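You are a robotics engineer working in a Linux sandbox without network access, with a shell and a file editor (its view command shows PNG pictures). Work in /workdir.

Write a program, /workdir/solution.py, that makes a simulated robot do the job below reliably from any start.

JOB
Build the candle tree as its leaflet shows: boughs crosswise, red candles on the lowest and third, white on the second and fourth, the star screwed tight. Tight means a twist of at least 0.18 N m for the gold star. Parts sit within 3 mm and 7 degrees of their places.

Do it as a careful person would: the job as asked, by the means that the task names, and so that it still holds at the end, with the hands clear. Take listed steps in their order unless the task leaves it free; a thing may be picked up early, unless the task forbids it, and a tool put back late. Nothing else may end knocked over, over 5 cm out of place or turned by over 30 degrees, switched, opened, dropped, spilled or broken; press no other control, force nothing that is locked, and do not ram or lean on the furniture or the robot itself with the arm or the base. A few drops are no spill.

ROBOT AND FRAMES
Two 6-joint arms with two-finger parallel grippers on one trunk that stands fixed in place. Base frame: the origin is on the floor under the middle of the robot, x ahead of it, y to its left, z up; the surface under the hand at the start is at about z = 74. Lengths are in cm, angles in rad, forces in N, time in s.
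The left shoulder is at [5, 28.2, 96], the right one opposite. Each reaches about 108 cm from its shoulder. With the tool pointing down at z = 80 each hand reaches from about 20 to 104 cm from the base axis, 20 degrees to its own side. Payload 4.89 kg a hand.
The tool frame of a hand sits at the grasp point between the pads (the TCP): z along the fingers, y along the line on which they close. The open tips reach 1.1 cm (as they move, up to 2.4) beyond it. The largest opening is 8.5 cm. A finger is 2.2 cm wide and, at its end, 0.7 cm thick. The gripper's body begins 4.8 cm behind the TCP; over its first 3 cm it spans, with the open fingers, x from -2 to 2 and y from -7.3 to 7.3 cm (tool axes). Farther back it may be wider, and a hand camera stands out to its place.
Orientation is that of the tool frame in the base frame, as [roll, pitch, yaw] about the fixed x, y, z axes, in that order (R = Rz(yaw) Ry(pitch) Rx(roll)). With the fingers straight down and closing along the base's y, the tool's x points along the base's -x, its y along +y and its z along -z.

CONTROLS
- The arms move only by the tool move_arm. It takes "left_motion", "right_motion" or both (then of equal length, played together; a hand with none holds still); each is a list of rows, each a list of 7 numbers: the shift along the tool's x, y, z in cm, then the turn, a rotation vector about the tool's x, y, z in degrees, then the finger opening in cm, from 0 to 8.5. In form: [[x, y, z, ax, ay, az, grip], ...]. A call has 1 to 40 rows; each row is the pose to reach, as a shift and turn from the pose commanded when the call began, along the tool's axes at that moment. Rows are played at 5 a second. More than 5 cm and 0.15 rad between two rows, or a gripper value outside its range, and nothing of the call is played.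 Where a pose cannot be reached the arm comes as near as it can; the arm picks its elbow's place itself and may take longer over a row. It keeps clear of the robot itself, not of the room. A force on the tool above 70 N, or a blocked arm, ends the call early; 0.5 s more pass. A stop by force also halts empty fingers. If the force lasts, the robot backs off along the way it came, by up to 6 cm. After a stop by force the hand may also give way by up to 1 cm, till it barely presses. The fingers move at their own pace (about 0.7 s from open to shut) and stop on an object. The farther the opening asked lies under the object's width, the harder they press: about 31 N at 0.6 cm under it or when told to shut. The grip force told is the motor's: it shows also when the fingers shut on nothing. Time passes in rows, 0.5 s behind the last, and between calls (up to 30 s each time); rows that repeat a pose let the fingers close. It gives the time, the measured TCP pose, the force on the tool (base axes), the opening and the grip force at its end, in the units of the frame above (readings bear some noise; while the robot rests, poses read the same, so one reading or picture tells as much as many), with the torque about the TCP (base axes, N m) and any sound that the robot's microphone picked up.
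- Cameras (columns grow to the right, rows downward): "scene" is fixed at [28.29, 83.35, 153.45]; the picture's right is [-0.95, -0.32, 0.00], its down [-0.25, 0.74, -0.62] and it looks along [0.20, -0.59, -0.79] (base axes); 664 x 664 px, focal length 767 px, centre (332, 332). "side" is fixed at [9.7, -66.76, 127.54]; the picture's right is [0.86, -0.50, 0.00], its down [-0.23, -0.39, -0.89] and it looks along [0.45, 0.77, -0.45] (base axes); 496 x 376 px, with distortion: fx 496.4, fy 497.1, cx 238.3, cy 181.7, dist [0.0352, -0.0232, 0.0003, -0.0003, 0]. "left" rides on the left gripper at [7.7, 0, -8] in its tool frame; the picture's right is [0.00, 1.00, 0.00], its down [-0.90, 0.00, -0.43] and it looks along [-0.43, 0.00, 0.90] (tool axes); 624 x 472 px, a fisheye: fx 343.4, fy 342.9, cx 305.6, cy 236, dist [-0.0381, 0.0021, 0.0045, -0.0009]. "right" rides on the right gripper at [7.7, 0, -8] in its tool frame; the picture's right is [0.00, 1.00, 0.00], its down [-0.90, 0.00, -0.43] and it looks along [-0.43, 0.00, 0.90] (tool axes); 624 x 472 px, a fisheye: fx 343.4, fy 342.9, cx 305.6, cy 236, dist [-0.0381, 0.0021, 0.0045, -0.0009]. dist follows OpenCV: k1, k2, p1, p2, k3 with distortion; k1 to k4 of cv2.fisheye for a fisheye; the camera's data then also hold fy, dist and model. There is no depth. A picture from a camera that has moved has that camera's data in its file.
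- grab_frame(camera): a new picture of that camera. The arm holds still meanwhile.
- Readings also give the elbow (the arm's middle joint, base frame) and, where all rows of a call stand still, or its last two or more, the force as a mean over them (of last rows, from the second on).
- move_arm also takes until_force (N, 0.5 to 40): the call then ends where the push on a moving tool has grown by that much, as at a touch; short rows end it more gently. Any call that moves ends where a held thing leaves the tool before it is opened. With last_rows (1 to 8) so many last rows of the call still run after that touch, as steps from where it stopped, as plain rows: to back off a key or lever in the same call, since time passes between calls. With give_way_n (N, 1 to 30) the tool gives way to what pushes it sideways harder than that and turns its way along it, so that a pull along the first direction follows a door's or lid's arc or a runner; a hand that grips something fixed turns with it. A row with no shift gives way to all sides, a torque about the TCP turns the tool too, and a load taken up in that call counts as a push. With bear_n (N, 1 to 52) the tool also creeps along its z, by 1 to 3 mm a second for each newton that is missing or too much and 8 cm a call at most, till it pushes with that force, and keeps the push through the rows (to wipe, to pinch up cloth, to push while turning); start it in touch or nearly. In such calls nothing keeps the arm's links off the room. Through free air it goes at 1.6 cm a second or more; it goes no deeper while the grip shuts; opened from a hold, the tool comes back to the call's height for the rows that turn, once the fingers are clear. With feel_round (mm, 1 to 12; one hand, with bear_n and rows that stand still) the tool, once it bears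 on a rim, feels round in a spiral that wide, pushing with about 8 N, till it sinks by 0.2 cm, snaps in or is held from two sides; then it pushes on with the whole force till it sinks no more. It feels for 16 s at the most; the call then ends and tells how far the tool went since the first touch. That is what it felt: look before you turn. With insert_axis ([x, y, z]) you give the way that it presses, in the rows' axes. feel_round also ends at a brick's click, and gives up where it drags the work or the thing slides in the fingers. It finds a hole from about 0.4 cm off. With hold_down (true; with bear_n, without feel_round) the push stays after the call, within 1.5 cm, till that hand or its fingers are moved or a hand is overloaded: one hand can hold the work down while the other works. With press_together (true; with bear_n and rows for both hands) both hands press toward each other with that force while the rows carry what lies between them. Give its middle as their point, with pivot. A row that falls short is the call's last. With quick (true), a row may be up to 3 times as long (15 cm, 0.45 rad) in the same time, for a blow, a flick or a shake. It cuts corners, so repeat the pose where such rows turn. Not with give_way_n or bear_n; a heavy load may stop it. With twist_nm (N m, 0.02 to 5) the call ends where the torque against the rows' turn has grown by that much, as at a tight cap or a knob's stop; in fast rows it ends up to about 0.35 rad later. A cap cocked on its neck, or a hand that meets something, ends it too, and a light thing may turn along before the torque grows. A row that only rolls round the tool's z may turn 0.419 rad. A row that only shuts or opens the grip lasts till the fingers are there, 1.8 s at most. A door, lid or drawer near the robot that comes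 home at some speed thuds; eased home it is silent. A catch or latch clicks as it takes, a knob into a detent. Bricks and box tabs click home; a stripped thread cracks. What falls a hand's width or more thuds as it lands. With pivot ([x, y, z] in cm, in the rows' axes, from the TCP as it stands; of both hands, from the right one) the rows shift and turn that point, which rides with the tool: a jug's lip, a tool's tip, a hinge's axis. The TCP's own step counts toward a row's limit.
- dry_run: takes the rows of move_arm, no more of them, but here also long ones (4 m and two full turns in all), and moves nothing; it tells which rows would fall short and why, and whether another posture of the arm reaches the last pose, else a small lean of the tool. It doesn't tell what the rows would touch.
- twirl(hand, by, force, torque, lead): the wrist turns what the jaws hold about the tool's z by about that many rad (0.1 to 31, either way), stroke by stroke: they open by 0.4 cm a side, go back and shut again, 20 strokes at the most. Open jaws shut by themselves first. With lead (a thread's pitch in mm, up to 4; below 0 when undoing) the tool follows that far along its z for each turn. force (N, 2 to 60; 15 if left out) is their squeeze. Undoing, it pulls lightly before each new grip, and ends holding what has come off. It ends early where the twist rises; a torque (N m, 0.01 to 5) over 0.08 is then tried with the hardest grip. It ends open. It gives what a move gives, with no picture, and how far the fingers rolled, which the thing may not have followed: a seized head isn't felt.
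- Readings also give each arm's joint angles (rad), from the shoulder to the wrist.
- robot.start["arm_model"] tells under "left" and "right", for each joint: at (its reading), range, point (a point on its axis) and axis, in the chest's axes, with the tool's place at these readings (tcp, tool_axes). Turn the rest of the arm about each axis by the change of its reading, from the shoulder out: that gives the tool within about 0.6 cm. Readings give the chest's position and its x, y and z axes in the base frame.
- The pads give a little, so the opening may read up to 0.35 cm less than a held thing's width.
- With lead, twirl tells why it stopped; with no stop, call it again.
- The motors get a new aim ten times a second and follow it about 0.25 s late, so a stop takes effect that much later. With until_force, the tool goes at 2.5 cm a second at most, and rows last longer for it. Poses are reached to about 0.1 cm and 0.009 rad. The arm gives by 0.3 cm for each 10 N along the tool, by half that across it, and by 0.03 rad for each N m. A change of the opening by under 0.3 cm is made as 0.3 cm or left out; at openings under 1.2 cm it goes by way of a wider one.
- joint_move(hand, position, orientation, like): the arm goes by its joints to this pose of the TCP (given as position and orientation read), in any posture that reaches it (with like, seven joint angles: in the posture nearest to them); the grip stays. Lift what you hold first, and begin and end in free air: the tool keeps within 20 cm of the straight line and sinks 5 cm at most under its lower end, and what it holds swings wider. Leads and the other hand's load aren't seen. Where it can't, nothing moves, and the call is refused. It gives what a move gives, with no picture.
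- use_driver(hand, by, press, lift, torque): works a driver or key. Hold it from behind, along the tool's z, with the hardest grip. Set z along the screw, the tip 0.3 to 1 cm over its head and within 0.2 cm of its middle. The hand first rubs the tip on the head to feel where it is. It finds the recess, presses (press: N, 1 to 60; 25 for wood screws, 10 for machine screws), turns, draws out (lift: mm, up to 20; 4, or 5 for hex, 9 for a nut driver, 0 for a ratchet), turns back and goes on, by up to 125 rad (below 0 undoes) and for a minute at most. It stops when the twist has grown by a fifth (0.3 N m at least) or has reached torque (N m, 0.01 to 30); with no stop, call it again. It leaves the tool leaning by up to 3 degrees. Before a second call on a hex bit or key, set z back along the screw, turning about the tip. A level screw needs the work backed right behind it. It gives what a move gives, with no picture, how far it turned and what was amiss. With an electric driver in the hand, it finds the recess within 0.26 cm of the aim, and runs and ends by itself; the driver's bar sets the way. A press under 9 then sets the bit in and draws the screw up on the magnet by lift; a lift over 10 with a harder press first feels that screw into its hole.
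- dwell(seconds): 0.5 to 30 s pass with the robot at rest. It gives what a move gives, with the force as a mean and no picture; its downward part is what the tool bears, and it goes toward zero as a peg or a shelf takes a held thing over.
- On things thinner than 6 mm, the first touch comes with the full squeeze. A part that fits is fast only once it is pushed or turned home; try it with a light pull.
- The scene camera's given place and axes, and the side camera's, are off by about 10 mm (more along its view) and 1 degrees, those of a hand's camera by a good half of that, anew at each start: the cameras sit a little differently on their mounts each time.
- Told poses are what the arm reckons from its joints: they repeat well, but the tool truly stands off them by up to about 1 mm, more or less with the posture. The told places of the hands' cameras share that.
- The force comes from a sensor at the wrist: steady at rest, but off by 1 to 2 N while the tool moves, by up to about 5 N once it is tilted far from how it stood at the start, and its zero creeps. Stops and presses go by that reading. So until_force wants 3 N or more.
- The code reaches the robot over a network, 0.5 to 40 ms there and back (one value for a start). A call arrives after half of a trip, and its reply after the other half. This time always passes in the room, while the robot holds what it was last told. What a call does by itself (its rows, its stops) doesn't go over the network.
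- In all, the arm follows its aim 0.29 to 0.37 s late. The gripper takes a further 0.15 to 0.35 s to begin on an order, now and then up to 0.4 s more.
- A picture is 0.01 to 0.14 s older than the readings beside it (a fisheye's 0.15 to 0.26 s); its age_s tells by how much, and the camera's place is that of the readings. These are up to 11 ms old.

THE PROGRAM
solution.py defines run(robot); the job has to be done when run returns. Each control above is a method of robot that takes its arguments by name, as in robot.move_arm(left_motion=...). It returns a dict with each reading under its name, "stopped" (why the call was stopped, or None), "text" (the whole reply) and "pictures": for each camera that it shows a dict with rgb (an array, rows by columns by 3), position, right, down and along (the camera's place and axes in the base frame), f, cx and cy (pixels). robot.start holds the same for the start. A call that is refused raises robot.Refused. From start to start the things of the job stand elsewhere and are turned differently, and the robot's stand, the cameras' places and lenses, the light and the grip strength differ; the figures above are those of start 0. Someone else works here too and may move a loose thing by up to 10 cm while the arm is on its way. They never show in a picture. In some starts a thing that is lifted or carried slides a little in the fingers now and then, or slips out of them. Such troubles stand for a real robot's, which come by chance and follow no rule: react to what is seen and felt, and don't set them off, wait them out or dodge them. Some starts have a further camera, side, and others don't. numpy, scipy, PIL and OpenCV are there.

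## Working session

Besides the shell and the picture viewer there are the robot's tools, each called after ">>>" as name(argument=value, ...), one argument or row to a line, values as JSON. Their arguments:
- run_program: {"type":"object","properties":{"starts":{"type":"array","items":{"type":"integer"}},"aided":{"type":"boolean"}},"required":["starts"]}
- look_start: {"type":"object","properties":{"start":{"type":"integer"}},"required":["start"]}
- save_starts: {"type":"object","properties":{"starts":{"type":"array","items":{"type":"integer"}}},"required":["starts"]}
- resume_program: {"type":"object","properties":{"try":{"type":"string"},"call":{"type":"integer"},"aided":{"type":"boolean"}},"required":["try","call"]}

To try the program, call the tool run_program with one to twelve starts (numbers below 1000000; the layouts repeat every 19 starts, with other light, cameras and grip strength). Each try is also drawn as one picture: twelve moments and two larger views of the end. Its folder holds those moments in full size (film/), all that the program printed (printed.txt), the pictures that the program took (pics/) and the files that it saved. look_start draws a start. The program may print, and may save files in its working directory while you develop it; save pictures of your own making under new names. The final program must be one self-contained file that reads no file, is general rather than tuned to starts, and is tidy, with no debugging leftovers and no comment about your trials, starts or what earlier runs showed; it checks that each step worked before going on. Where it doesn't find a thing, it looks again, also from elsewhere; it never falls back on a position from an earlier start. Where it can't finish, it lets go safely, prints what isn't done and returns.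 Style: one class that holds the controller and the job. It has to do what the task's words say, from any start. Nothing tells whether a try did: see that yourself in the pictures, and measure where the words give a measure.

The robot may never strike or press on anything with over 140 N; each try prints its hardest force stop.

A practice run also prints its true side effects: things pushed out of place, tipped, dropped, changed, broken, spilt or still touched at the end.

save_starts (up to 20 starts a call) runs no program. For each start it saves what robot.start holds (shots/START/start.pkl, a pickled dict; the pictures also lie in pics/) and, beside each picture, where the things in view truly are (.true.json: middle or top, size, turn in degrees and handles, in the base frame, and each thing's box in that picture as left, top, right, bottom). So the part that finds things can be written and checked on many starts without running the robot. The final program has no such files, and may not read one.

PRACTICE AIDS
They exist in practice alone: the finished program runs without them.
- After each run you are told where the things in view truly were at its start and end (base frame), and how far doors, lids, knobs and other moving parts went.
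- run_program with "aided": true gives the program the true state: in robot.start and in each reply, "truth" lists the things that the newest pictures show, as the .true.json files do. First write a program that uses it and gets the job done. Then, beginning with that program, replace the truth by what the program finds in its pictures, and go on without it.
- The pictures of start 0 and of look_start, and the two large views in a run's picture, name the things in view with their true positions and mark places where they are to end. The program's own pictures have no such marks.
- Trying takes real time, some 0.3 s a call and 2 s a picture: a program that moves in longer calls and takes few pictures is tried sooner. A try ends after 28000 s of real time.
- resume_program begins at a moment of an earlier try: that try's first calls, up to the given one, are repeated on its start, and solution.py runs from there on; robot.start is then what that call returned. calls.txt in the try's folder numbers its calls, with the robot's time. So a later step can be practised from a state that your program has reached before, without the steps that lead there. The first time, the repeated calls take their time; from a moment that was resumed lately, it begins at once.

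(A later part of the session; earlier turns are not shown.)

```bash
cd /workdir && cat src/3_parts.py src/4_fit.py
```

```text
# ---------------------------------------------------------------- the parts
# A part is a set of convex pieces, with its origin in the middle of its foot and z up its axis.
# Marks are closed lines on level faces; rests are the attitudes in which it can lie on a table.

BASE_TOP, POST_TOP, STUD_TOP = 3.2, 21.6, 23.1
BOUGH_HEIGHT, BEAD_HEIGHT, CANDLE_HEIGHT = 1.2, 2.5, 5.4
CUP_INSET, CUP_FLOOR, RACK_FLOOR = 1.6, 0.3, 0.6
LEAFLET = ((26, "red"), (22, "white"), (18, "red"), (14, "white"), (10, None))  # bough length, candles


def bough_seat(level):
    """On the stand; each bough lies across the one below."""
    return shift(z=BASE_TOP + level * (BOUGH_HEIGHT + BEAD_HEIGHT)) @ turn(z=90 * level)


def cup_seats(bough):
    return [shift(end * (bough.length / 2 - CUP_INSET), 0, CUP_FLOOR) for end in (-1, 1)]


def piece(colour, *rings):
    points = np.vstack(rings)
    hull = ConvexHull(points)
    return Record(colour=colour, points=points[hull.vertices], planes=np.unique(hull.equations.round(4), axis=0),
                  centre=points.mean(0), radius=norm(points - points.mean(0), axis=1).max())


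def lathe(colour, *profile, count=24):
    return piece(colour, *(circle(radius, z, count=count) for radius, z in profile))


def make_part(kind, name, pieces, marks=(), rests=(shift(),)):
    skin = []
    for item in pieces:
        low, high = item.points.min(0), item.points.max(0)
        axes = [np.linspace(a, b, int((b - a) / 0.2) + 2) for a, b in zip(low, high)]
        points = np.stack(np.meshgrid(*axes), -1).reshape(-1, 3)
        depth = np.max([points @ plane[:3] + plane[3] for plane in item.planes], 0)
        skin += [item.points, points[(depth < 0.01) & (depth > -0.2)]]
    return Record(kind=kind, name=name, colour=pieces[0].colour, pieces=pieces, marks=list(marks), rests=rests,
                  skin=np.vstack(skin), pose=None, last_seen=None, host=None, seat=None)


def make_stand():
    post = [rectangle(*halves, z) for half, z in ((0.62, BASE_TOP), (0.62, 21.1), (0.4, POST_TOP))
            for halves in ((half, 0.8 * half), (0.8 * half, half))]
    return make_part("stand", "stand", [lathe("red", (6.47, 0), (6.47, 2.2), (5.3, BASE_TOP), count=48),
                                        piece("wood", *post), lathe("any", (0.27, POST_TOP), (0.27, STUD_TOP), count=12)])


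def make_bough(length, cups):
    marks = [rectangle(0.7, 0.7, BOUGH_HEIGHT - 0.05)]
    marks += [circle(1.2, BOUGH_HEIGHT, end * (length / 2 - CUP_INSET)) for end in (-1, 1) if cups]
    bar = piece("green", rectangle(length / 2, 1.5, 0), rectangle(length / 2, 1.5, BOUGH_HEIGHT))
    bough = make_part("bough", f"{length} cm bough", [bar], marks)
    bough.length = length
    return bough


def make_bead():
    body = lathe("wood", (1.25, 0), (1.5, 0.28), (1.5, 2.22), (1.25, BEAD_HEIGHT))
    return make_part("bead", "bead", [body], [circle(0.83, 2.43), circle(0.83, 0.07)],
                     (shift(), shift(-1.25, 0, 1.5) @ turn(y=90)))


def make_candle(colour):
    body = lathe(colour, (0.65, 0), (0.65, 4.65), (0.22, 5.3), count=16)
    return make_part("candle", colour + " candle", [body], rests=(shift(), shift(-2.6, 0, 0.65) @ turn(y=90)))


def make_star():
    """The plate lies in the y-z plane."""
    pieces = [lathe("gold", (1.35, 0), (1.35, 1.4), (0.5, 1.9)), lathe("gold", (0.44, 1.9), (0.44, 3.4), count=12)]
    for point in range(5):
        angles = np.radians(72 * point + np.array([0, 36, 180, -36]))
        radii = np.array([2.8, 1.2, 0.5, 1.2])
        kite = np.c_[radii * np.sin(angles), 4.53 + radii * np.cos(angles)]
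        pieces.append(piece("gold", *(np.c_[np.full(4, x), kite] for x in (-0.5, 0.5))))
    return make_part("star", "star", pieces, [circle(0.33, 0)], (shift(-3.5, 0, 1.35) @ turn(y=96.7), shift()))


def placed(part, pose):
    """A copy of the part at another pose."""
    return Record(**{**vars(part), "pose": pose})


def joined(parts):
    """A copy of the first part that carries the pieces of all."""
    pieces = [piece(item.colour, apply(inv(parts[0].pose) @ part.pose, item.points))
              for part in parts for item in part.pieces]
    return Record(**{**vars(parts[0]), "pieces": pieces, "rests": (turn(z=bearing(parts[0].pose[:, 0])),)})


def lying(part):
    """Whether a part that has to be held from its top lies on its side."""
    return part.kind in ("star", "candle") and lean(part.pose) > 45


def middle(part):
    return apply(part.pose, (0, 0, part.skin[:, 2].max() / 2))
# ---------------------------------------------------------------- finding and measuring parts

def ramp(values, zero, one):
    return np.clip((values - zero) / (one - zero), 0, 1)


def colour_map(view, colour):
    """How well each pixel matches a paint, from 0 to 255. In the shade, green loses its hue."""
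    if colour not in view.maps:
        warm, yellow, light = chroma(view.rgb)
        warm, yellow = warm - view.tint[0], yellow - view.tint[1]
        shade = 0.7 * ramp(light - np.percentile(light[::4, ::4], 70), -0.9, -1.2) * ramp(warm, 0.2, 0.08)
        match = {"green": lambda: np.maximum(ramp(warm, -0.18, -0.3), shade) * ramp(yellow, -0.42, -0.3),
                 "red": lambda: ramp(warm - 0.8 * yellow, 0.25, 0.42) * ramp(warm, -0.05, 0.05),
                 "gold": lambda: ramp(yellow - 0.6 * abs(warm), 0.2, 0.38),
                 "white": lambda: (ramp(yellow + 0.5 * warm, -0.04, -0.14) * ramp(abs(warm + 0.1), 0.22, 0.16)
                                   * ramp(light, 3.6, 4.0)),
                 "wood": lambda: ramp(abs(warm - 0.08), 0.34, 0.24) * ramp(abs(yellow - 0.15), 0.4, 0.27),
                 "any": lambda: np.ones_like(warm)}[colour]()
        view.maps[colour] = (255 * match).astype(np.uint8)
    return view.maps[colour]


def crossing(planes, eye, points):
    """Where sight lines enter a convex piece, 1 being at the points; infinite where they miss it."""
    rate = (points - eye) @ planes[:, :3].T
    rate[abs(rate) < 1e-9] = 1e-9
    at = -(planes[:, :3] @ eye + planes[:, 3]) / rate
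    enter, leave = np.where(rate < 0, at, 0).max(1), np.where(rate > 0, at, np.inf).min(1)
    return np.where(enter < leave, enter, np.inf)


def along_loop(loop, eye, spacing):
    """Points at even angles of sight along a closed line, and the line's direction there."""
    corners = np.vstack([loop, loop[:1]])
    steps = np.linspace(0, len(loop), 8 * len(loop) + 1)

    def at(places):
        return np.stack([np.interp(places, np.arange(len(corners)), axis) for axis in corners.T], 1)

    arc = np.r_[0, norm(np.diff(unit(at(steps) - eye), axis=0), axis=1).cumsum()]
    count = max(6, int(arc[-1] / spacing))
    places = np.interp((np.arange(count) + 0.5) * arc[-1] / count, arc, steps)
    return at(places), unit(np.diff(corners, axis=0))[np.minimum(places.astype(int), len(loop) - 1)]


def visible_edges(view, part, others, floor):
    """Points on a part's outline and marks that a view can see: place, outward normal in the picture, paint."""
    pose = part.pose
    eye = apply(inv(pose), view.pose[:3, 3])
    loops = [(mark, "mark") for mark in part.marks]
    for item in part.pieces:
        sight = unit(item.points - eye)
        ahead = unit(sight.mean(0))
        flat = sight @ np.linalg.svd(ahead[None])[2][1:].T / np.maximum(sight @ ahead, 0.02)[:, None]
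        loops.append((item.points[cv2.convexHull(flat.astype(np.float32), returnPoints=False)[:, 0]], item.colour))
    points, tangents, inner, colours = [], [], [], []
    for loop, colour in loops:
        places, ways = along_loop(loop, eye, 3.5 / view.focal[0])
        points.append(places)
        tangents.append(ways)
        inner.append(unit(loop.mean(0) - places))
        colours += [colour] * len(places)
    points, tangents, inner, colours = np.vstack(points), np.vstack(tangents), np.vstack(inner), np.array(colours)
    world = apply(pose, points)
    pixels = project(view, world)
    normals = unit(project(view, apply(pose, points + 0.01 * tangents)) - pixels)[:, ::-1] * (1, -1)
    normals *= -np.sign((normals * (project(view, apply(pose, points + 0.01 * inner)) - pixels)).sum(1))[:, None]
    keep = (sample(view.free, pixels) == 255) & (world[:, 2] > floor)
    near = 1 - 0.15 / norm(points - eye, axis=1)
    for other in [part] + others:
        local, local_eye = apply(inv(other.pose), world), apply(inv(other.pose), view.pose[:3, 3])
        sight = unit(local - local_eye)
        for item in other.pieces:
            toward = item.centre - local_eye
            close = keep & (toward @ toward - (sight @ toward) ** 2 < (item.radius + 0.2) ** 2)
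            if close.any():
                enter = crossing(item.planes + (0, 0, 0, 0.01 if other is part else -0.1), local_eye, local[close])
                keep[close] = (enter > near[close]) & ~(np.isfinite(enter) & (colours[close] == item.colour))
    return points[keep], normals[keep], colours[keep]


def find_edges(view, pixels, normals, colours, reach):
    """For each point the offset along its normal of the likeliest edge, and how distinct that is (0 to 1)."""
    offsets = np.arange(-reach - 3, reach + 4)
    lines = pixels[:, None] + offsets[:, None] * normals[:, None]
    across = normals[:, None, ::-1] * (1, -1)
    profile = sum(sample(view.rgb, lines + k * across).astype(float) for k in (-1, 0, 1)) / 3
    slope = norm(profile[:, 4:-2] - profile[:, 2:-4], axis=2) / (profile.mean((1, 2))[:, None] + 30)
    slope = np.pad(slope, ((0, 0), (1, 1)), constant_values=9.0)
    paint = np.ones(lines.shape[:2])
    for colour in set(colours) - {"mark"}:
        paint[colours == colour] = sample(colour_map(view, colour), lines[colours == colour]) / 255
    inside, outside = np.maximum(paint[:, :-6], paint[:, 1:-5]), paint[:, 6:]
    strength = slope[:, 1:-1]
    merit = np.sqrt(strength) * (0.15 + 0.2 * inside + np.maximum(inside - outside, 0))
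    merit *= (strength >= slope[:, :-2]) & (strength > slope[:, 2:])
    merit *= np.exp(-(offsets[3:-3] / reach) ** 2)
    rows, best = np.arange(len(pixels)), merit.argmax(1)
    before, peak, after = (slope[rows, best + k] for k in range(3))
    fraction = np.clip((after - before) / (2 * np.maximum(2 * peak - before - after, 1e-6)), -0.5, 0.5)
    distinct = ramp(peak, 0.04, 0.22) * (merit[rows, best] > 0) * (0.4 + 0.6 * inside[rows, best])
    return best - reach + fraction, distinct


def fit(part, pose, views, spread, others=(), floor=-1.0, pivot=shift()):
    """Moves a pose till the part's edges lie on those in the pictures.

    `spread` is the expected error along and about the axes of `pivot`, a frame on the part. Gives the
    pose, the share of the visible edges that were found, and the same share for the marks alone."""
    tries = [align(part, pose, views, spread, others, floor, pivot, reaches)
             for reaches in ((8, 6, 4, 3, 3), (40, 30, 20, 14, 9, 6, 4, 3), (3, 3, 3))]
    best = max(tries, key=lambda result: result.score + 0.02 * (result is tries[0]))
    DBG("fit", part, pose, views, best, others, floor)
    return best


def align(part, pose, views, spread, others, floor, pivot, reaches):
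    def moved(change):
        return pose @ pivot @ motion(change) @ inv(pivot)

    spread = np.r_[spread, 0.7]  # the last unknown is a common widening of the outline, in pixels
    state = np.zeros(7)
    for reach in reaches:
        change = (state * spread)[:6]
        now, nudged = moved(change), [moved(change + step) for step in 0.01 * np.eye(6)]
        slopes, offsets, distinct, marked = [], [], [], []
        for view in views:
            hiding = list(others) + [load for load in view.loads if load.skin is not part.skin]
            points, normals, colours = visible_edges(view, placed(part, now), hiding, floor)
            if len(points) < 6:
                continue
            pixels = project(view, apply(now, points))
            offset, weight = find_edges(view, pixels, normals, colours, reach)
            columns = [((project(view, apply(near, points)) - pixels) * normals).sum(1) / 0.01 for near in nudged]
            slopes.append(np.stack(columns + [colours != "mark"], 1) * spread)
            offsets.append(offset - slopes[-1][:, 6] * state[6])
            distinct.append(weight)
            marked.append(colours == "mark")
        if sum(map(len, offsets)) < 12:
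            return Record(pose=pose, score=0.0, marks=0.0)
        slopes, offsets, distinct, marked = map(np.concatenate, (slopes, offsets, distinct, marked))
        step = np.zeros(7)
        for scale in reach * np.array([1.0, 0.5, 0.25, 0.2]):
            weights = distinct / (1 + ((offsets - slopes @ step) / scale) ** 2) / 3
            step = np.linalg.solve(slopes.T * weights @ slopes + np.eye(7), slopes.T * weights @ offsets - state)
        state += step
    misses = abs(offsets - slopes @ step)
    bevel = np.maximum(1, 0.08 * norm(slopes[:, :3] / spread[:3], axis=1))  # from close by, a mark is a band
    return Record(pose=moved((state * spread)[:6]), score=(distinct * ramp(misses, 2, 1)).mean(),
                  marks=(distinct * ramp(misses / bevel, 2, 1))[marked].sum() / max(1, marked.sum()))


def cells(points):
    """Rows and columns of points in a plan map."""
    index = np.round((np.asarray(points)[..., :2] - (AREA[0], AREA[2])) / CELL).astype(int)
    return np.clip(index[..., 0], 0, PLAN[0] - 1), np.clip(index[..., 1], 0, PLAN[1] - 1)


def top_map(parts):
    """Plan map of the parts' heights; far below the table where there is none."""
    tops = np.full(PLAN, -99, np.float32)
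    for part in parts:
        points = apply(part.pose, part.skin)
        np.maximum.at(tops, cells(points), points[:, 2].astype(np.float32))
    return tops


def evidence(views, heights, region):
    """Plan maps of how well the views agree that there is a surface with each paint."""
    rows, cols = np.nonzero(region)
    padding = -len(rows) % 100 + 100
    rows, cols = np.pad(rows, (0, padding)).reshape(100, -1), np.pad(cols, (0, padding)).reshape(100, -1)
    maps = {colour: np.zeros(PLAN, np.float32) for colour in ("green", "red", "white", "gold", "wood")}
    for level, colours in ((0.9, maps), (4.0, ("red", "white")), (heights[rows, cols] - 0.5, maps)):
        surface = grid(CELL)[rows, cols]
        surface[..., 2] = level
        total, sums = np.full(rows.shape, 0.05), dict.fromkeys(colours, 0.0)
        for view in views:
            pixels, seen = plan_view(view, surface)
            weight = seen * np.square(unit(surface - view.pose[:3, 3])[..., 2]) ** 2
            total += weight
            for colour in colours:
                sums[colour] += weight * sample(colour_map(view, colour), pixels) / 255
        for colour in colours:
            maps[colour][rows, cols] = np.maximum(maps[colour][rows, cols], sums[colour] / total * (total > 0.8))
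    return maps


def candidates(part, rest, plan, allowed, count):
    """Spots at which the outline of a resting part best fits a plan map of its paint."""
    points = apply(rest, part.skin)[:, :2]
    half = int((norm(points, axis=1).max() + 1.5) / CELL)
    shape = np.zeros((2 * half + 1,) * 2, np.float32)
    shape[tuple((np.round(points / CELL).astype(int) + half).T)] = 1
    border = cv2.dilate(shape, disc(1.25)) - cv2.dilate(shape, disc(0.5))
    template = shape / shape.sum() - border / border.sum()
    period = 360 if lean(rest) > 45 else 180 if part.kind in ("bough", "star") else 1
    best, best_yaw = np.zeros(PLAN, np.float32), np.zeros(PLAN)
    for yaw in range(0, period, 3 if part.kind == "bough" else 12):
        turned = cv2.warpAffine(template, cv2.getRotationMatrix2D((half, half), yaw, 1), template.shape)
        match = cv2.filter2D(plan, -1, turned, borderType=cv2.BORDER_CONSTANT)
        best_yaw[match > best] = yaw
        best = np.maximum(best, match)
    spots = []
    best *= allowed
    while len(spots) < count and best.max() > 0.2:
        row, col = np.unravel_index(best.argmax(), PLAN)
        spots.append(shift(AREA[0] + row * CELL, AREA[2] + col * CELL) @ turn(z=best_yaw[row, col]))
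        best[cv2.dilate(top_map([placed(part, spots[-1] @ rest)]), disc(1.5)) > 0] = 0
    return spots


def nearest_views(views, point, count):
    seeing = [view for view in views if sample(view.free, project(view, [point]))[0] == 255]
    return sorted(seeing, key=lambda view: norm(view.pose[:3, 3] - point))[:count]


def believable(part, result, expected=False):
    """Whether a fit shows the part. Less is asked where it is expected than in a search."""
    ease = 0.7 if expected else 1.0
    marked = part.kind == "bough" or (part.kind == "bead" and lean(result.pose) < 45)
    return (result.score > ease * (0.72 if part.colour in ("red", "green") and part.kind != "stand" else 0.55)
            and (result.marks > ease * 0.78 or not marked))


def measure_loose(part, pose, views, others):
    """Fits a loose part. One that lies flat, or stands upright, is taken to do so exactly."""
    standing = part.kind == "candle" and lean(pose) < 45
    floor = pose[2, 3] + 1.5 if standing else -1
    free = fit(part, pose, views, (0.7, 0.7, 0.7, 6, 6, 6), others, floor=floor)
    foot = RACK_FLOOR if standing and free.pose[2, 3] > RACK_FLOOR / 2 else 0
    if lean(free.pose) < 12 and free.pose[2, 3] < foot + 1:
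        level = shift(*middle(placed(part, free.pose))[:2], foot) @ turn(z=bearing(free.pose[:, 0]))
        flat = fit(part, level, views, (0.5, 0.5, 0.005, 0.01, 0.01, 4), others, floor=floor)
        if flat.score > free.score - 0.1:
            return flat
    return free


def read_scene(views):
    """What a set of views from above shows: relief, paints, and where low things such as parts may be."""
    measured = relief(views)
    heights = filled(measured)
    ground = cv2.morphologyEx(heights, cv2.MORPH_OPEN, disc(2.75))
    maps = evidence(views, heights, cv2.dilate(measured, disc(5)) >= 0)
    maps["wood"] *= ramp(heights - ground, 0.9, 1.8) * ramp(heights - ground, 4.6, 3.8)
    low = (cv2.dilate(measured, disc(1)) >= 0) & (cv2.dilate(cv2.erode(heights, disc(1.75)), disc(3.5)) < 8)
    return Record(views=views, measured=measured, peaks=cv2.dilate(heights, disc(0.5)), ground=ground, maps=maps,
                  low=low)


def detect(wanted, known, scene):
    """Gives a pose to each of the wanted parts that the scene shows, apart from the known parts."""
    known = list(known)
    for name in dict.fromkeys(part.name for part in wanted):
        missing = [part for part in wanted if part.name == name]
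        model = missing[0]
        for rest in model.rests:
            if not missing:
                break
            upright = lean(rest) < 45
            racked = upright and model.kind == "candle"
            yaws = {"stand": (0, 30, 60)} if upright else {"bead": range(0, 180, 20), "candle": (0, 180)}
            taken = cv2.dilate(top_map(known), disc(0.5)) > 0
            results = []
            allowed = scene.low & (scene.peaks >= 1.2 * racked)
            for spot in candidates(model, rest, scene.maps[model.colour] * ~taken, allowed, len(missing) + 4):
                under = scene.ground[cells(spot[:3, 3])]
                lifts = [RACK_FLOOR] if racked else [0] + [under - 0.3] * int(under > 1.2)
                near = nearest_views(scene.views, spot[:3, 3] + (0, 0, 2), 5)
                others = [part for part in known if apart(part.pose, spot) < 20]
                fits = [measure_loose(model, shift(z=lift) @ spot @ turn(z=yaw) @ rest, near, others)
                        for lift in lifts for yaw in yaws.get(model.kind, (0,))]
                DBG("cand", name, upright, spot[:2, 3], max((round(f.score, 2), round(f.marks, 2)) for f in fits))
                results += [result for result in fits if believable(model, result)]
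            for result in sorted(results, key=lambda result: -result.score):
                centre = middle(placed(model, result.pose))
                if missing and all(norm(centre - middle(part)) > 2.5 for part in known if part.colour == model.colour):
                    missing[0].pose = result.pose
                    known.append(missing.pop(0))
```

```bash
cd /workdir && cat src/5_plan.py; sed -n 1,300p src/6_job.py
```

```text
# ---------------------------------------------------------------- reach, clearance and grasps

MARGINS = (0.0, 0.25, 0.5, 0.75, 1.25, 2.0, 3.0)
LINK_RADIUS = 7.0
BODY = np.vstack([box_points((6.2, -1.7, -11.5), (9.9, 1.7, -8.2), 0.6), box_points((2, -1.5, -12), (7, 1.5, -9.5), 0.8),
                  box_points((-5.6, -2.2, -12), (-2, 2.2, -8.4), 0.6), circle(2.8, -8.3)]
                 + [circle(4.0, z) for z in np.arange(-19, -8, 1.0)])


def arm_geometry(model, other, chest):
    """The lengths and offsets of an arm, and the place of the other, from the robot's own models of them."""
    points, side = np.array(model["point"]), np.array(model["axis"][1])
    lateral = (points - points[0]) @ side
    flat = points - np.outer(lateral, side)
    return Record(base=apply(chest, points[0]), neighbour=apply(chest, other["point"][0]),
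                  forearm_offset=lateral[3], wrist_offset=lateral[5],
                  upper=norm(flat[3] - flat[1]), fore=norm(flat[4] - flat[3]),
                  link=abs((points[6] - points[5]) @ model["axis"][5]),
                  hand=(model["tcp"] - points[5]) @ model["tool_axes"][2])


def posture(arm, tool):
    """How an arm stands, elbow up, for a pose of its tool, and how awkward that is (infinite if impossible)."""
    axis = tool[:3, 2]
    wrist = tool[:3, 3] - arm.hand * axis
    radius = max(norm((wrist - arm.base)[:2]), 15.0)
    heading = bearing(wrist - arm.base) - np.degrees(np.arcsin(arm.wrist_offset / radius))
    ahead, side, up = turn(z=heading)[:3, :3].T
    link = unit(np.cross(axis, side))
    knuckle = wrist - arm.link * link
    out, rise = (knuckle - arm.base) @ ahead, (knuckle - arm.base) @ up
    stretch = np.hypot(out, rise)
    roll = np.degrees(np.arctan2(np.cross(link, tool[:3, 0]) @ axis, -link @ tool[:3, 0]))
    slope = np.arctan2(rise, out) + np.arccos(np.clip(
        (stretch ** 2 + arm.upper ** 2 - arm.fore ** 2) / (2 * stretch * arm.upper), -1, 1))
    elbow = arm.base + arm.forearm_offset * side + arm.upper * (np.cos(slope) * ahead + np.sin(slope) * up)
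    joints = [wrist + 5 * axis, wrist, knuckle, knuckle + (arm.forearm_offset - arm.wrist_offset) * side, elbow]
    spare = min((stretch - 18) / 10, (arm.upper + arm.fore - 1.5 - stretch) / 6, (169 - abs(roll)) / 10,
                (0.9 - abs(axis @ side)) / 0.1, (norm((joints - arm.neighbour)[:, :2], axis=1).min() - 24) / 5)
    return Record(twist=heading + roll, strain=np.inf if spare < 0 or out < 10 else max(0.0, 1 - spare),
                  links=np.vstack([np.linspace(a, b, 5) for a, b in zip(joints, joints[1:])]))


def raised(arm, tool, height):
    """The tool's pose raised to a height, or as far as the arm reaches."""
    poses = (at_height(tool, z) for z in np.arange(height, tool[2, 3], -2))
    return next((pose for pose in poses if posture(arm, pose).strain < np.inf), tool)


def between(arm, start, goal, step, step_angle):
    """Poses on the way from one to another. The tool rolls the way round that the wrist allows."""
    ends = []
    for pose in (start, goal):
        swing = unit(np.cross((0, 0, -1), pose[:3, 2])) * (180 - lean(pose))
        twist, near = bearing(-(turn(*-swing) @ pose)[:, 0]), posture(arm, pose).twist
        ends.append(np.r_[pose[:3, 3], swing, near + wrap(twist - near)])
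    change = ends[1] - ends[0]
    count = int(max(norm(change[:3]) / step, (norm(change[3:6]) + abs(change[6])) / step_angle)) + 1
    return [motion(state[:6]) @ pointing(state[6]) for state in np.linspace(*ends, count + 1)[1:]]


def trace(arm, stops, step, step_angle):
    """Poses on the way from the first stop through all the others."""
    return [pose for start, goal in zip(stops, stops[1:]) for pose in between(arm, start, goal, step, step_angle)]


@functools.lru_cache(maxsize=None)
def hand_points(width):
    """Points on the fingers, and on the rest of the hand."""
    boxes = finger_boxes(width)
    return (np.vstack([box_points(*box, 0.4) for box in boxes[:4]]),
            np.vstack([box_points(*box, 0.7) for box in boxes[4:]] + [BODY]))


def obstacle_maps(clutter, parts):
    """Plan maps of the height of all things, widened by each of the margins and by an arm's thickness."""
    heights = np.maximum(clutter, top_map(parts))
    maps = [cv2.dilate(heights, disc(margin)) for margin in MARGINS]
    return np.stack(maps + [cv2.dilate(maps[-1], disc(LINK_RADIUS - MARGINS[-1]))], -1)


def gap(maps, points, headroom):
    """The widest margin that the points keep from all things; below zero if they touch one."""
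    clear = (points[:, 2:] - maps[cells(points)][:, :-1]).min(0) > 0.05 + headroom * np.array(MARGINS)
    return MARGINS[clear.sum() - 1] if clear[0] else -1.0


def hazard(arm, tool, width, maps):
    """Cost of a pose of the tool: zero in the open, infinite if it is out of reach or touches something."""
    stance = posture(arm, tool)
    if stance.strain == np.inf:
        return np.inf
    fingers, rest = (apply(tool, points) for points in hand_points(round(width, 1)))
    if (fingers[:, 2].min() < 0.08 or rest[:, 2].min() < 1
            or (stance.links[:, 2] - LINK_RADIUS < np.maximum(maps[cells(stance.links)][:, -1], 0)).any()):
        return np.inf
    finger_gap, rest_gap = gap(maps, fingers, 0), gap(maps, rest, 0.6)
    if finger_gap < 0 or rest_gap < 0.5:
        return np.inf
    return stance.strain + 0.6 / (0.25 + min(finger_gap, 1.25)) - 0.4 + 1.5 / rest_gap - 0.5


def twins(part):
    """Changes of pose that leave a part looking the same."""
    spins = [turn(z=yaw) for yaw in range(0, 360, {"bead": 15, "candle": 15, "stand": 90}.get(part.kind, 180))]
    return spins + [shift(z=BEAD_HEIGHT) @ turn(x=180) @ spin for spin in spins if part.kind == "bead"]


def grasps(part, purpose):
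    """Ways to hold a part, to "mount" it, to "pass" it to the other hand or only to "shift" it on the table.

    Boughs and beads are held aslant, so that the hand can follow them down beside the post."""
    def from_the_side(z, slope, depth):
        return [(abs(tilt) / 50, shift(z=z) @ turn(y=slope + tilt) @ turn(z=flip) @ shift(z=-depth - abs(tilt) / 90))
                for flip in (0, 180) for tilt in tilts]

    tilts = (0, -25, 25) if purpose == "shift" else (0,)
    if part.kind == "bough":
        holds = [(0.3, 0, 0), (0.1, 2.6, 30), (0.4, 1.5, 36), (1.0, 4.4, 21), (2.5, 6.2, 10)]
        if purpose == "shift":
            holds = [(abs(back) / 5 + abs(tilt) / 100, back, tilt) for back in (0, -3.5, 3.5, -7, 7) for tilt in tilts]
        width, ways = 3.0, [(cost, shift(-back, 0, 2.9) @ pointing(0, -tilt))
                            for cost, back, tilt in holds if abs(back) < part.length / 2]
    elif part.kind == "bead":
        width, ways = 3.0, [(tilt / 200, shift(z=1.35) @ pointing(0, -tilt) @ shift(z=-depth))
                            for tilt, depth in ((0, 1.5), (20, 1.7), (38, 1.88))]
        ways += from_the_side(1.25, 90, 1.4) * (purpose == "shift")
    elif part.kind == "stand":
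        width, ways = 1.2, [(z / 10, shift(z=z) @ pointing(0, -40) @ shift(z=-1.2)) for z in (6, 9, 12)]
    elif purpose != "mount" and lying(part):
        width, ways = (2.7, from_the_side(0.5, 83.3, 1.4)) if part.kind == "star" else (1.3, from_the_side(1.1, 90, 1.95))
    elif part.kind == "candle":
        width, ways = 1.3, [(abs(tilt) / 20, shift(z=4.1) @ pointing(0, tilt) @ shift(z=-1.3)) for tilt in (0, -22, 22)]
    else:
        width, ways = 1.0, [(0, shift(z=5.5) @ pointing(90))]
    return [Record(cost=cost + extra, tool=tool, width=width, opening=width + room)
            for cost, tool in ways for room, extra in ((1.6, 0), (0.8, 0.5))]


def grasp_options(arm, part, pose, grasp, maps, changes):
    """The part's twin poses at which this grasp is possible, cheapest first, as (cost, pose)."""
    options = []
    for change in changes:
        tool = pose @ change @ grasp.tool
        if lean(tool) > 118 and abs(tool[2, 1]) < 0.3:
            cost = hazard(arm, tool, grasp.opening, maps)
            if cost < np.inf:
                cost += min(posture(arm, at_height(tool, STUD_TOP + 8)).strain, 3)
                options.append((cost + abs(bearing(-tool[:, 0])) / 600 + 3 * abs(tool[2, 1]), pose @ change))
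    return sorted(options, key=lambda option: option[0])
# ---------------------------------------------------------------- the robot at work

NUDGES = np.vstack([np.zeros(3), circle(0.1, 0, count=6), circle(0.2, 0, count=8)])  # to feel for a hole
SCATTER = np.repeat((0.06, 0.3), 3)  # of the poses that an arm reaches
AWKWARD = 7.0  # the cost of a plan from which it is better to move the part first
TIGHT = 0.26  # N m; the job asks for at least 0.18


class TreeBuilder:
    """The controller and the job. A step that goes amiss raises RuntimeError and is then tried again."""

    def __init__(self, robot):
        self.robot = robot
        self.setbacks = (RuntimeError, ValueError, robot.Refused)
        self.failures, self.wary, self.chance = 0, False, np.random.default_rng(0)
        self.reading = robot.start
        chest = shift(*self.reading["chest position"]) @ shift(z=-TABLE)
        chest[:3, :3] = np.transpose(self.reading["chest axes"])
        models = robot.start["arm_model"]
        self.arms = {hand: arm_geometry(models[hand], models[OTHER[hand]], chest) for hand in HANDS}
        self.table = dict.fromkeys(HANDS, TABLE)
        self.mount = dict.fromkeys(HANDS, shift())
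        self.tint = dict.fromkeys(HANDS)
        self.held = dict.fromkeys(HANDS)
        self.aim = {hand: self.pose(hand) for hand in HANDS}
        self.opening = {hand: min(8.5, self.width(hand)) for hand in HANDS}
        self.relief = np.full(PLAN, -1, np.float32)
        self.clutter = np.full(PLAN, -99, np.float32)
        self.doubt = np.zeros(PLAN, int)
        self.stand = make_stand()
        self.tree = [self.stand]
        self.post_measured = False
        self.boughs = [make_bough(length, colour) for length, colour in LEAFLET]
        self.candles = [make_candle(colour) for _, colour in LEAFLET * 2 if colour]
        self.loose = self.boughs + [make_star()] + self.candles + [make_bead() for _ in LEAFLET]

    # ---- moving

    def pose(self, hand):
        pose = shift(*self.reading[hand + "_position"]) @ shift(z=-self.table[hand])
        pose[:3, :3] = Rotation.from_euler("xyz", self.reading[hand + "_orientation"]).as_matrix()
        return pose

    def force(self, hand):
        return np.array(self.reading[hand + "_ft_force"])

    def width(self, hand):
        return self.reading[hand + "_width"]

    def twist(self, hand):
        return self.reading[hand + "_ft_torque"][2]

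    def rows(self, hand, poses):
        rows, spin = [], np.zeros(3)
        for pose in poses:
            row = as_vector(inv(self.aim[hand]) @ pose)
            spin = min((row[3:] + whole * unit(row[3:]) for whole in (0, -360)), key=lambda way: norm(way - spin))
            rows.append(np.r_[row[:3], spin, self.opening[hand]].tolist())
        return rows

    def move(self, hand, *goals, opening=None, step=4.0, step_angle=7.5, free=False, **options):
        """Moves through the goals. False if the arm stopped short of the last.

        Rows count from the commanded pose, the aim. As the arm gives under load, a reading
        corrects the aim only in free air and after a stop."""
        if opening is not None:
            self.opening[hand] = opening
        poses = trace(self.arms[hand], (self.aim[hand], *goals), step, step_angle)
        while poses:
            rows = list(itertools.takewhile(lambda row: norm(row[3:6]) < 200, self.rows(hand, poses[:40])))
            self.reading = self.robot.move_arm(**{hand + "_motion": rows}, **options)
            self.aim[hand], poses = poses[len(rows) - 1], poses[len(rows):]
            error = as_vector(inv(self.aim[hand]) @ self.pose(hand))
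            DBG("move", self, hand, self.aim[hand], error, options)
            stopped = self.reading["stopped"] or norm(error[:3]) > 1 or norm(error[3:]) > 4
            if free or stopped:
                self.aim[hand] = self.aim[hand] @ motion(error - 0.75 * np.clip(error, -SCATTER, SCATTER))
            self.check_grip(hand)
            if stopped:
                return False
        return True

    def go(self, hand, *goals, **options):
        """Moves through free air. After a stop there, the rest of the step is done slowly and by feel."""
        if self.wary:
            options.setdefault("until_force", 15)
        if not self.move(hand, *goals, free=True, **options):
            self.wary = True
            raise RuntimeError(f"the {hand} hand was stopped on its way")

    def set_fingers(self, hand, opening):
        self.move(hand, self.aim[hand], self.aim[hand], opening=opening)

    def check_grip(self, hand):
        held = self.held[hand]
        if held and (self.width(hand) < held.width / 2 or "left the tool" in str(self.reading["stopped"])):
            self.held[hand] = None
            held.part.last_seen = self.pose(hand) @ held.inner
            raise RuntimeError(f"the {held.part.name} slipped out of the fingers")

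    def reachable(self, hand, *goals):
        rows = self.rows(hand, trace(self.arms[hand], (self.aim[hand], *goals), 30, 45))
        try:
            reply = self.robot.dry_run(**{hand + "_motion": rows})
        except self.robot.Refused:
            return False
        DBG("dry", reply["text"])
        return "every row is in reach" in reply["text"]

    def things(self, *without):
        return [part for part in self.tree + self.loose
                if part.pose is not None and not any(part is other for other in without)]

    def racked(self):
        return [part for part in self.things() if part.kind == "candle" and abs(part.pose[2, 3] - RACK_FLOOR) < 0.03]

    def maps(self, *without):
        return obstacle_maps(self.clutter, self.things(*without))

    def roomy(self, hand, tool, maps, margin):
        """Whether the hand, with what it holds, keeps this margin from everything."""
        width, held = round(self.width(hand)), self.held[hand]
        points = np.vstack(hand_points(width) + ((apply(held.inner, held.part.skin[::5]),) if held else ()))
        return hazard(self.arms[hand], tool, width, maps) < np.inf and gap(maps, apply(tool, points), 0.8) >= margin

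    def travel(self, hand, goal, opening=None):
        """Goes up, across and down to the goal. An empty hand crosses, and sets its fingers, above the tree's top."""
        arm, maps, start = self.arms[hand], self.maps(), self.aim[hand]
        low = 0 if self.held[hand] or apart(start, goal) < 8 else STUD_TOP + 5
        step, hub = 3.0 if self.held[hand] else 4.5, shift(50, 22 * SIDE[hand], 30) @ pointing()
        for stops, margin, lowest in (([goal], 2.0, low), ([hub, goal], 2.0, low), ([goal], 0.25, 36)):
            line = [start] + trace(arm, [start] + stops, step - 0.1, 7.2)
            for height in np.arange(max(lowest, min(start[2, 3], goal[2, 3])), 48, 2.5):
                way = [raised(arm, tool, height) for tool in line]
                if all(self.roomy(hand, tool, maps, margin) for tool in trace(arm, way, 2.3, 8)):
                    if opening not in (None, self.opening[hand]) and way[0] is not start:
                        self.go(hand, way.pop(0), step=step)
                    return self.go(hand, *way, goal, opening=opening, step=step)
        raise RuntimeError(f"there is no free way for the {hand} hand")

    def park(self, hand):
        place = shift(44, 7 + 55 * SIDE[hand], 38) @ pointing()
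        if norm(as_vector(inv(place) @ self.aim[hand])) > 2:
            self.travel(hand, place)

    def lookout(self, hand, tool, rise):
        """A pose above the given one, moved on if there is room, so that the camera looks down on the spot."""
        maps, ahead = self.maps(), -unit(tool[:2, 0])
        poses = [shift(*(ahead * forward), rise) @ tool for forward in (0, 1.5, 3, 4.5, 6)]
        return (poses[:1] + list(itertools.takewhile(lambda pose: self.roomy(hand, pose, maps, 1.25), poses[1:])))[-1]

    # ---- looking

    def look(self, hand):
        self.reading = self.robot.dwell(seconds=0.5)
        self.check_grip(hand)
        picture = self.robot.grab_frame(camera=hand)["pictures"][hand]
        view = make_view(picture, hand, self.pose(hand), self.width(hand))
        view.told = shift(z=-self.table[hand]) @ view.told
        view.tint = self.tint[hand]
        view.loads = [placed(held.part, self.pose(side) @ held.inner) for side, held in self.held.items() if held]
        set_mount(view, self.mount[hand])
        DBG("look", self, view)
        return view

    def overview(self, hand, stations):
        """Pictures from high above the table; a station is the camera's x and y and the hand's yaw and tilt."""
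        self.park(OTHER[hand])
        views = []
        for x, y, yaw, tilt in stations:
            tool = shift(x, y, 42) @ pointing(yaw, tilt) @ shift(*-CAMERA)
            if self.roomy(hand, tool, self.maps(), 2.0):
                self.travel(hand, tool, opening=0)
                views.append(self.look(hand))
        return views

    def sweep(self, hand, offset=0):
        """An overview of this hand's half of the table."""
        side = SIDE[hand]
        rows = ((39, (49, 35, 21, 7), 0, 10), (52, (1, 14, 28, 42), 85, 12), (65, (49, 35, 21, 7), -60, 0))
        return self.overview(hand, [(x + offset, 13 + side * (y + offset), side * yaw, tilt - 18 * (k == 2))
                                    for x, ys, yaw, tilt in rows for k, y in enumerate(ys)])

    def prepare(self):
        """Surveys the table with both hands and calibrates their cameras on it."""
        for hand in HANDS:
            self.go(hand, at_height(self.aim[hand], 38), opening=0)
        everything = []
        for hand in HANDS:
            views = []
            for offset in (0, -5):
                views += self.sweep(hand, offset)
                self.tint[hand] = table_tint(views)
                for view in views:
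                    view.tint = self.tint[hand]
                result = calibrate(views)
                if result:
                    break
            else:
                raise RuntimeError(f"the {hand} camera could not be calibrated")
            self.mount[hand], rise = result
            self.table[hand] += rise
            self.aim[hand] = shift(z=-rise) @ self.aim[hand]
            DBG("cal", hand, as_vector(self.mount[hand]), rise)
            for view in views:
                view.told, view.tool = shift(z=-rise) @ view.told, shift(z=-rise) @ view.tool
                set_mount(view, self.mount[hand])
            everything += views
        self.take_stock(everything)
        return True

    def take_stock(self, views):
        """Brings the places of the parts and the map of all other things up to date."""
        scene = read_scene(views)
        wall = far_edge(np.maximum(self.relief, scene.measured))
        scene.low &= self.doubt < 2
        scene.low[wall - 6:] = False
        if self.stand.pose is not None and not self.post_measured:
            whole = joined(self.tree)
            detect([whole], [], scene)
            self.follow_tree(shift(*(whole.pose - self.stand.pose)[:2, 3]) @ self.stand.pose)
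        for part in self.loose:
            if part.pose is not None and scene.measured[cells(middle(part))] >= 0:
                result = measure_loose(part, part.pose, nearest_views(views, middle(part), 4), self.things(part))
                part.pose, part.last_seen = (result.pose, None) if believable(part, result, True) else (None, part.pose)
        detect(self.missing(), self.things(), scene)

        measured = scene.measured.copy()
        measured[cv2.dilate(top_map(self.things()), disc(1.5)) > 0] = 0
        measured[cv2.dilate(top_map(self.racked()), disc(1.75)) > 0] = 2
        measured[cv2.dilate(top_map(self.tree[1:]), disc(5)) > 0] = -1
        self.relief = np.where(measured >= 0, measured, self.relief)
        heights = cv2.morphologyEx(filled(self.relief), cv2.MORPH_OPEN, disc(0.75))
        self.clutter = np.where(heights > 1.2, heights, -99).astype(np.float32)
        self.clutter[wall:] = 200
        DBG("stock", self, scene)

    def missing(self):
        return [part for part in self.tree + self.loose
                if part.pose is None and not any(held and held.part is part for held in self.held.values())]

    def look_round(self, place):
        """An overview of the surroundings of a place, taken with a free hand."""
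        x, y = np.clip(place[0, 3] - 4, 42, 66), np.clip(place[1, 3], -35, 60)
        hand = max((hand for hand in HANDS if not self.held[hand]), key=lambda hand: SIDE[hand] * (y - 5))
        spots = [(x, y), *(circle(10, 0, count=6)[:, :2] + (x, y))]
        return self.overview(hand, [(*spot, 0, np.clip(spot[0] - place[0, 3] + 12, -5, 25)) for spot in spots])

    def search(self, name):
        """Looks for lost parts where they were last seen, and for the part of this name all over the table."""
        for part in self.missing():
            if part.pose is None and part.last_seen is not None:
                views, part.last_seen = self.look_round(part.last_seen), None
                if not (part.host and self.confirm(part, views)):
                    part.host = None
                    self.take_stock(views)
        for offset in (4, -4):
            wanted = [part for part in self.loose if part.name == name]
            if self.stand.pose is None or 0 < len(wanted) == sum(part.name == name for part in self.missing()):
                self.take_stock([view for hand in HANDS if not self.held[hand] for view in self.sweep(hand, offset)])

    def distrust(self, part):
        """Counts a loose part as lost. A spot that disappoints twice is left out of later searches."""
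        self.doubt += cv2.dilate(top_map([part]), disc(1)) > 0
        part.pose, part.last_seen = None, part.pose

    def locate(self, part, views):
        """Measures a loose part from close by."""
        result = measure_loose(part, part.pose, views, self.things(part))
        newest = fit(part, result.pose, views[-1:], (0.1, 0.1, 0.1, 1, 1, 1), self.things(part))
        DBG("locate", part.name, round(result.score, 2), round(result.marks, 2), round(newest.score, 2))
        if not (believable(part, result, expected=True) and newest.score > 0.3):
            self.distrust(part)
            raise RuntimeError(f"the {part.name} is not where it was")
        part.pose = shift(z=max(0.0, -0.1 - apply(result.pose, part.skin)[:, 2].min())) @ result.pose

    def follow_tree(self, pose):
        change = pose @ inv(self.stand.pose)
        for part in self.tree:
            part.pose = change @ part.pose

    def locate_tree(self, views):
        result = fit(joined(self.tree), self.stand.pose, views, (0.3, 0.3, 0.005, 0.01, 0.01, 0.01))
        DBG("tree", self, result)
        if not believable(self.stand, result, expected=True):
            self.post_measured = False
            self.take_stock(self.look_round(self.stand.pose))
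            raise RuntimeError("the stand is not where it was")
        self.follow_tree(upright(result.pose))

    def measure_post(self):
        """Finds how the square post is turned, from right above: by its outline, or by the boughs on it."""
        maps, whole = self.maps(), joined(self.tree)
        options = [(hazard(self.arms[hand], tool, 4, maps) + abs(yaw) / 200, hand, tool)
                   for hand in HANDS if not self.held[hand] for yaw in range(-150, 151, 30)
                   for tool in [shift(*self.stand.pose[:2, 3], STUD_TOP + 10) @ pointing(yaw) @ shift(*-CAMERA)]]
        _, hand, tool = min(options, key=lambda option: option[0])
        self.park(OTHER[hand])
        self.travel(hand, shift(z=5) @ tool)
        before = self.stand.pose
```

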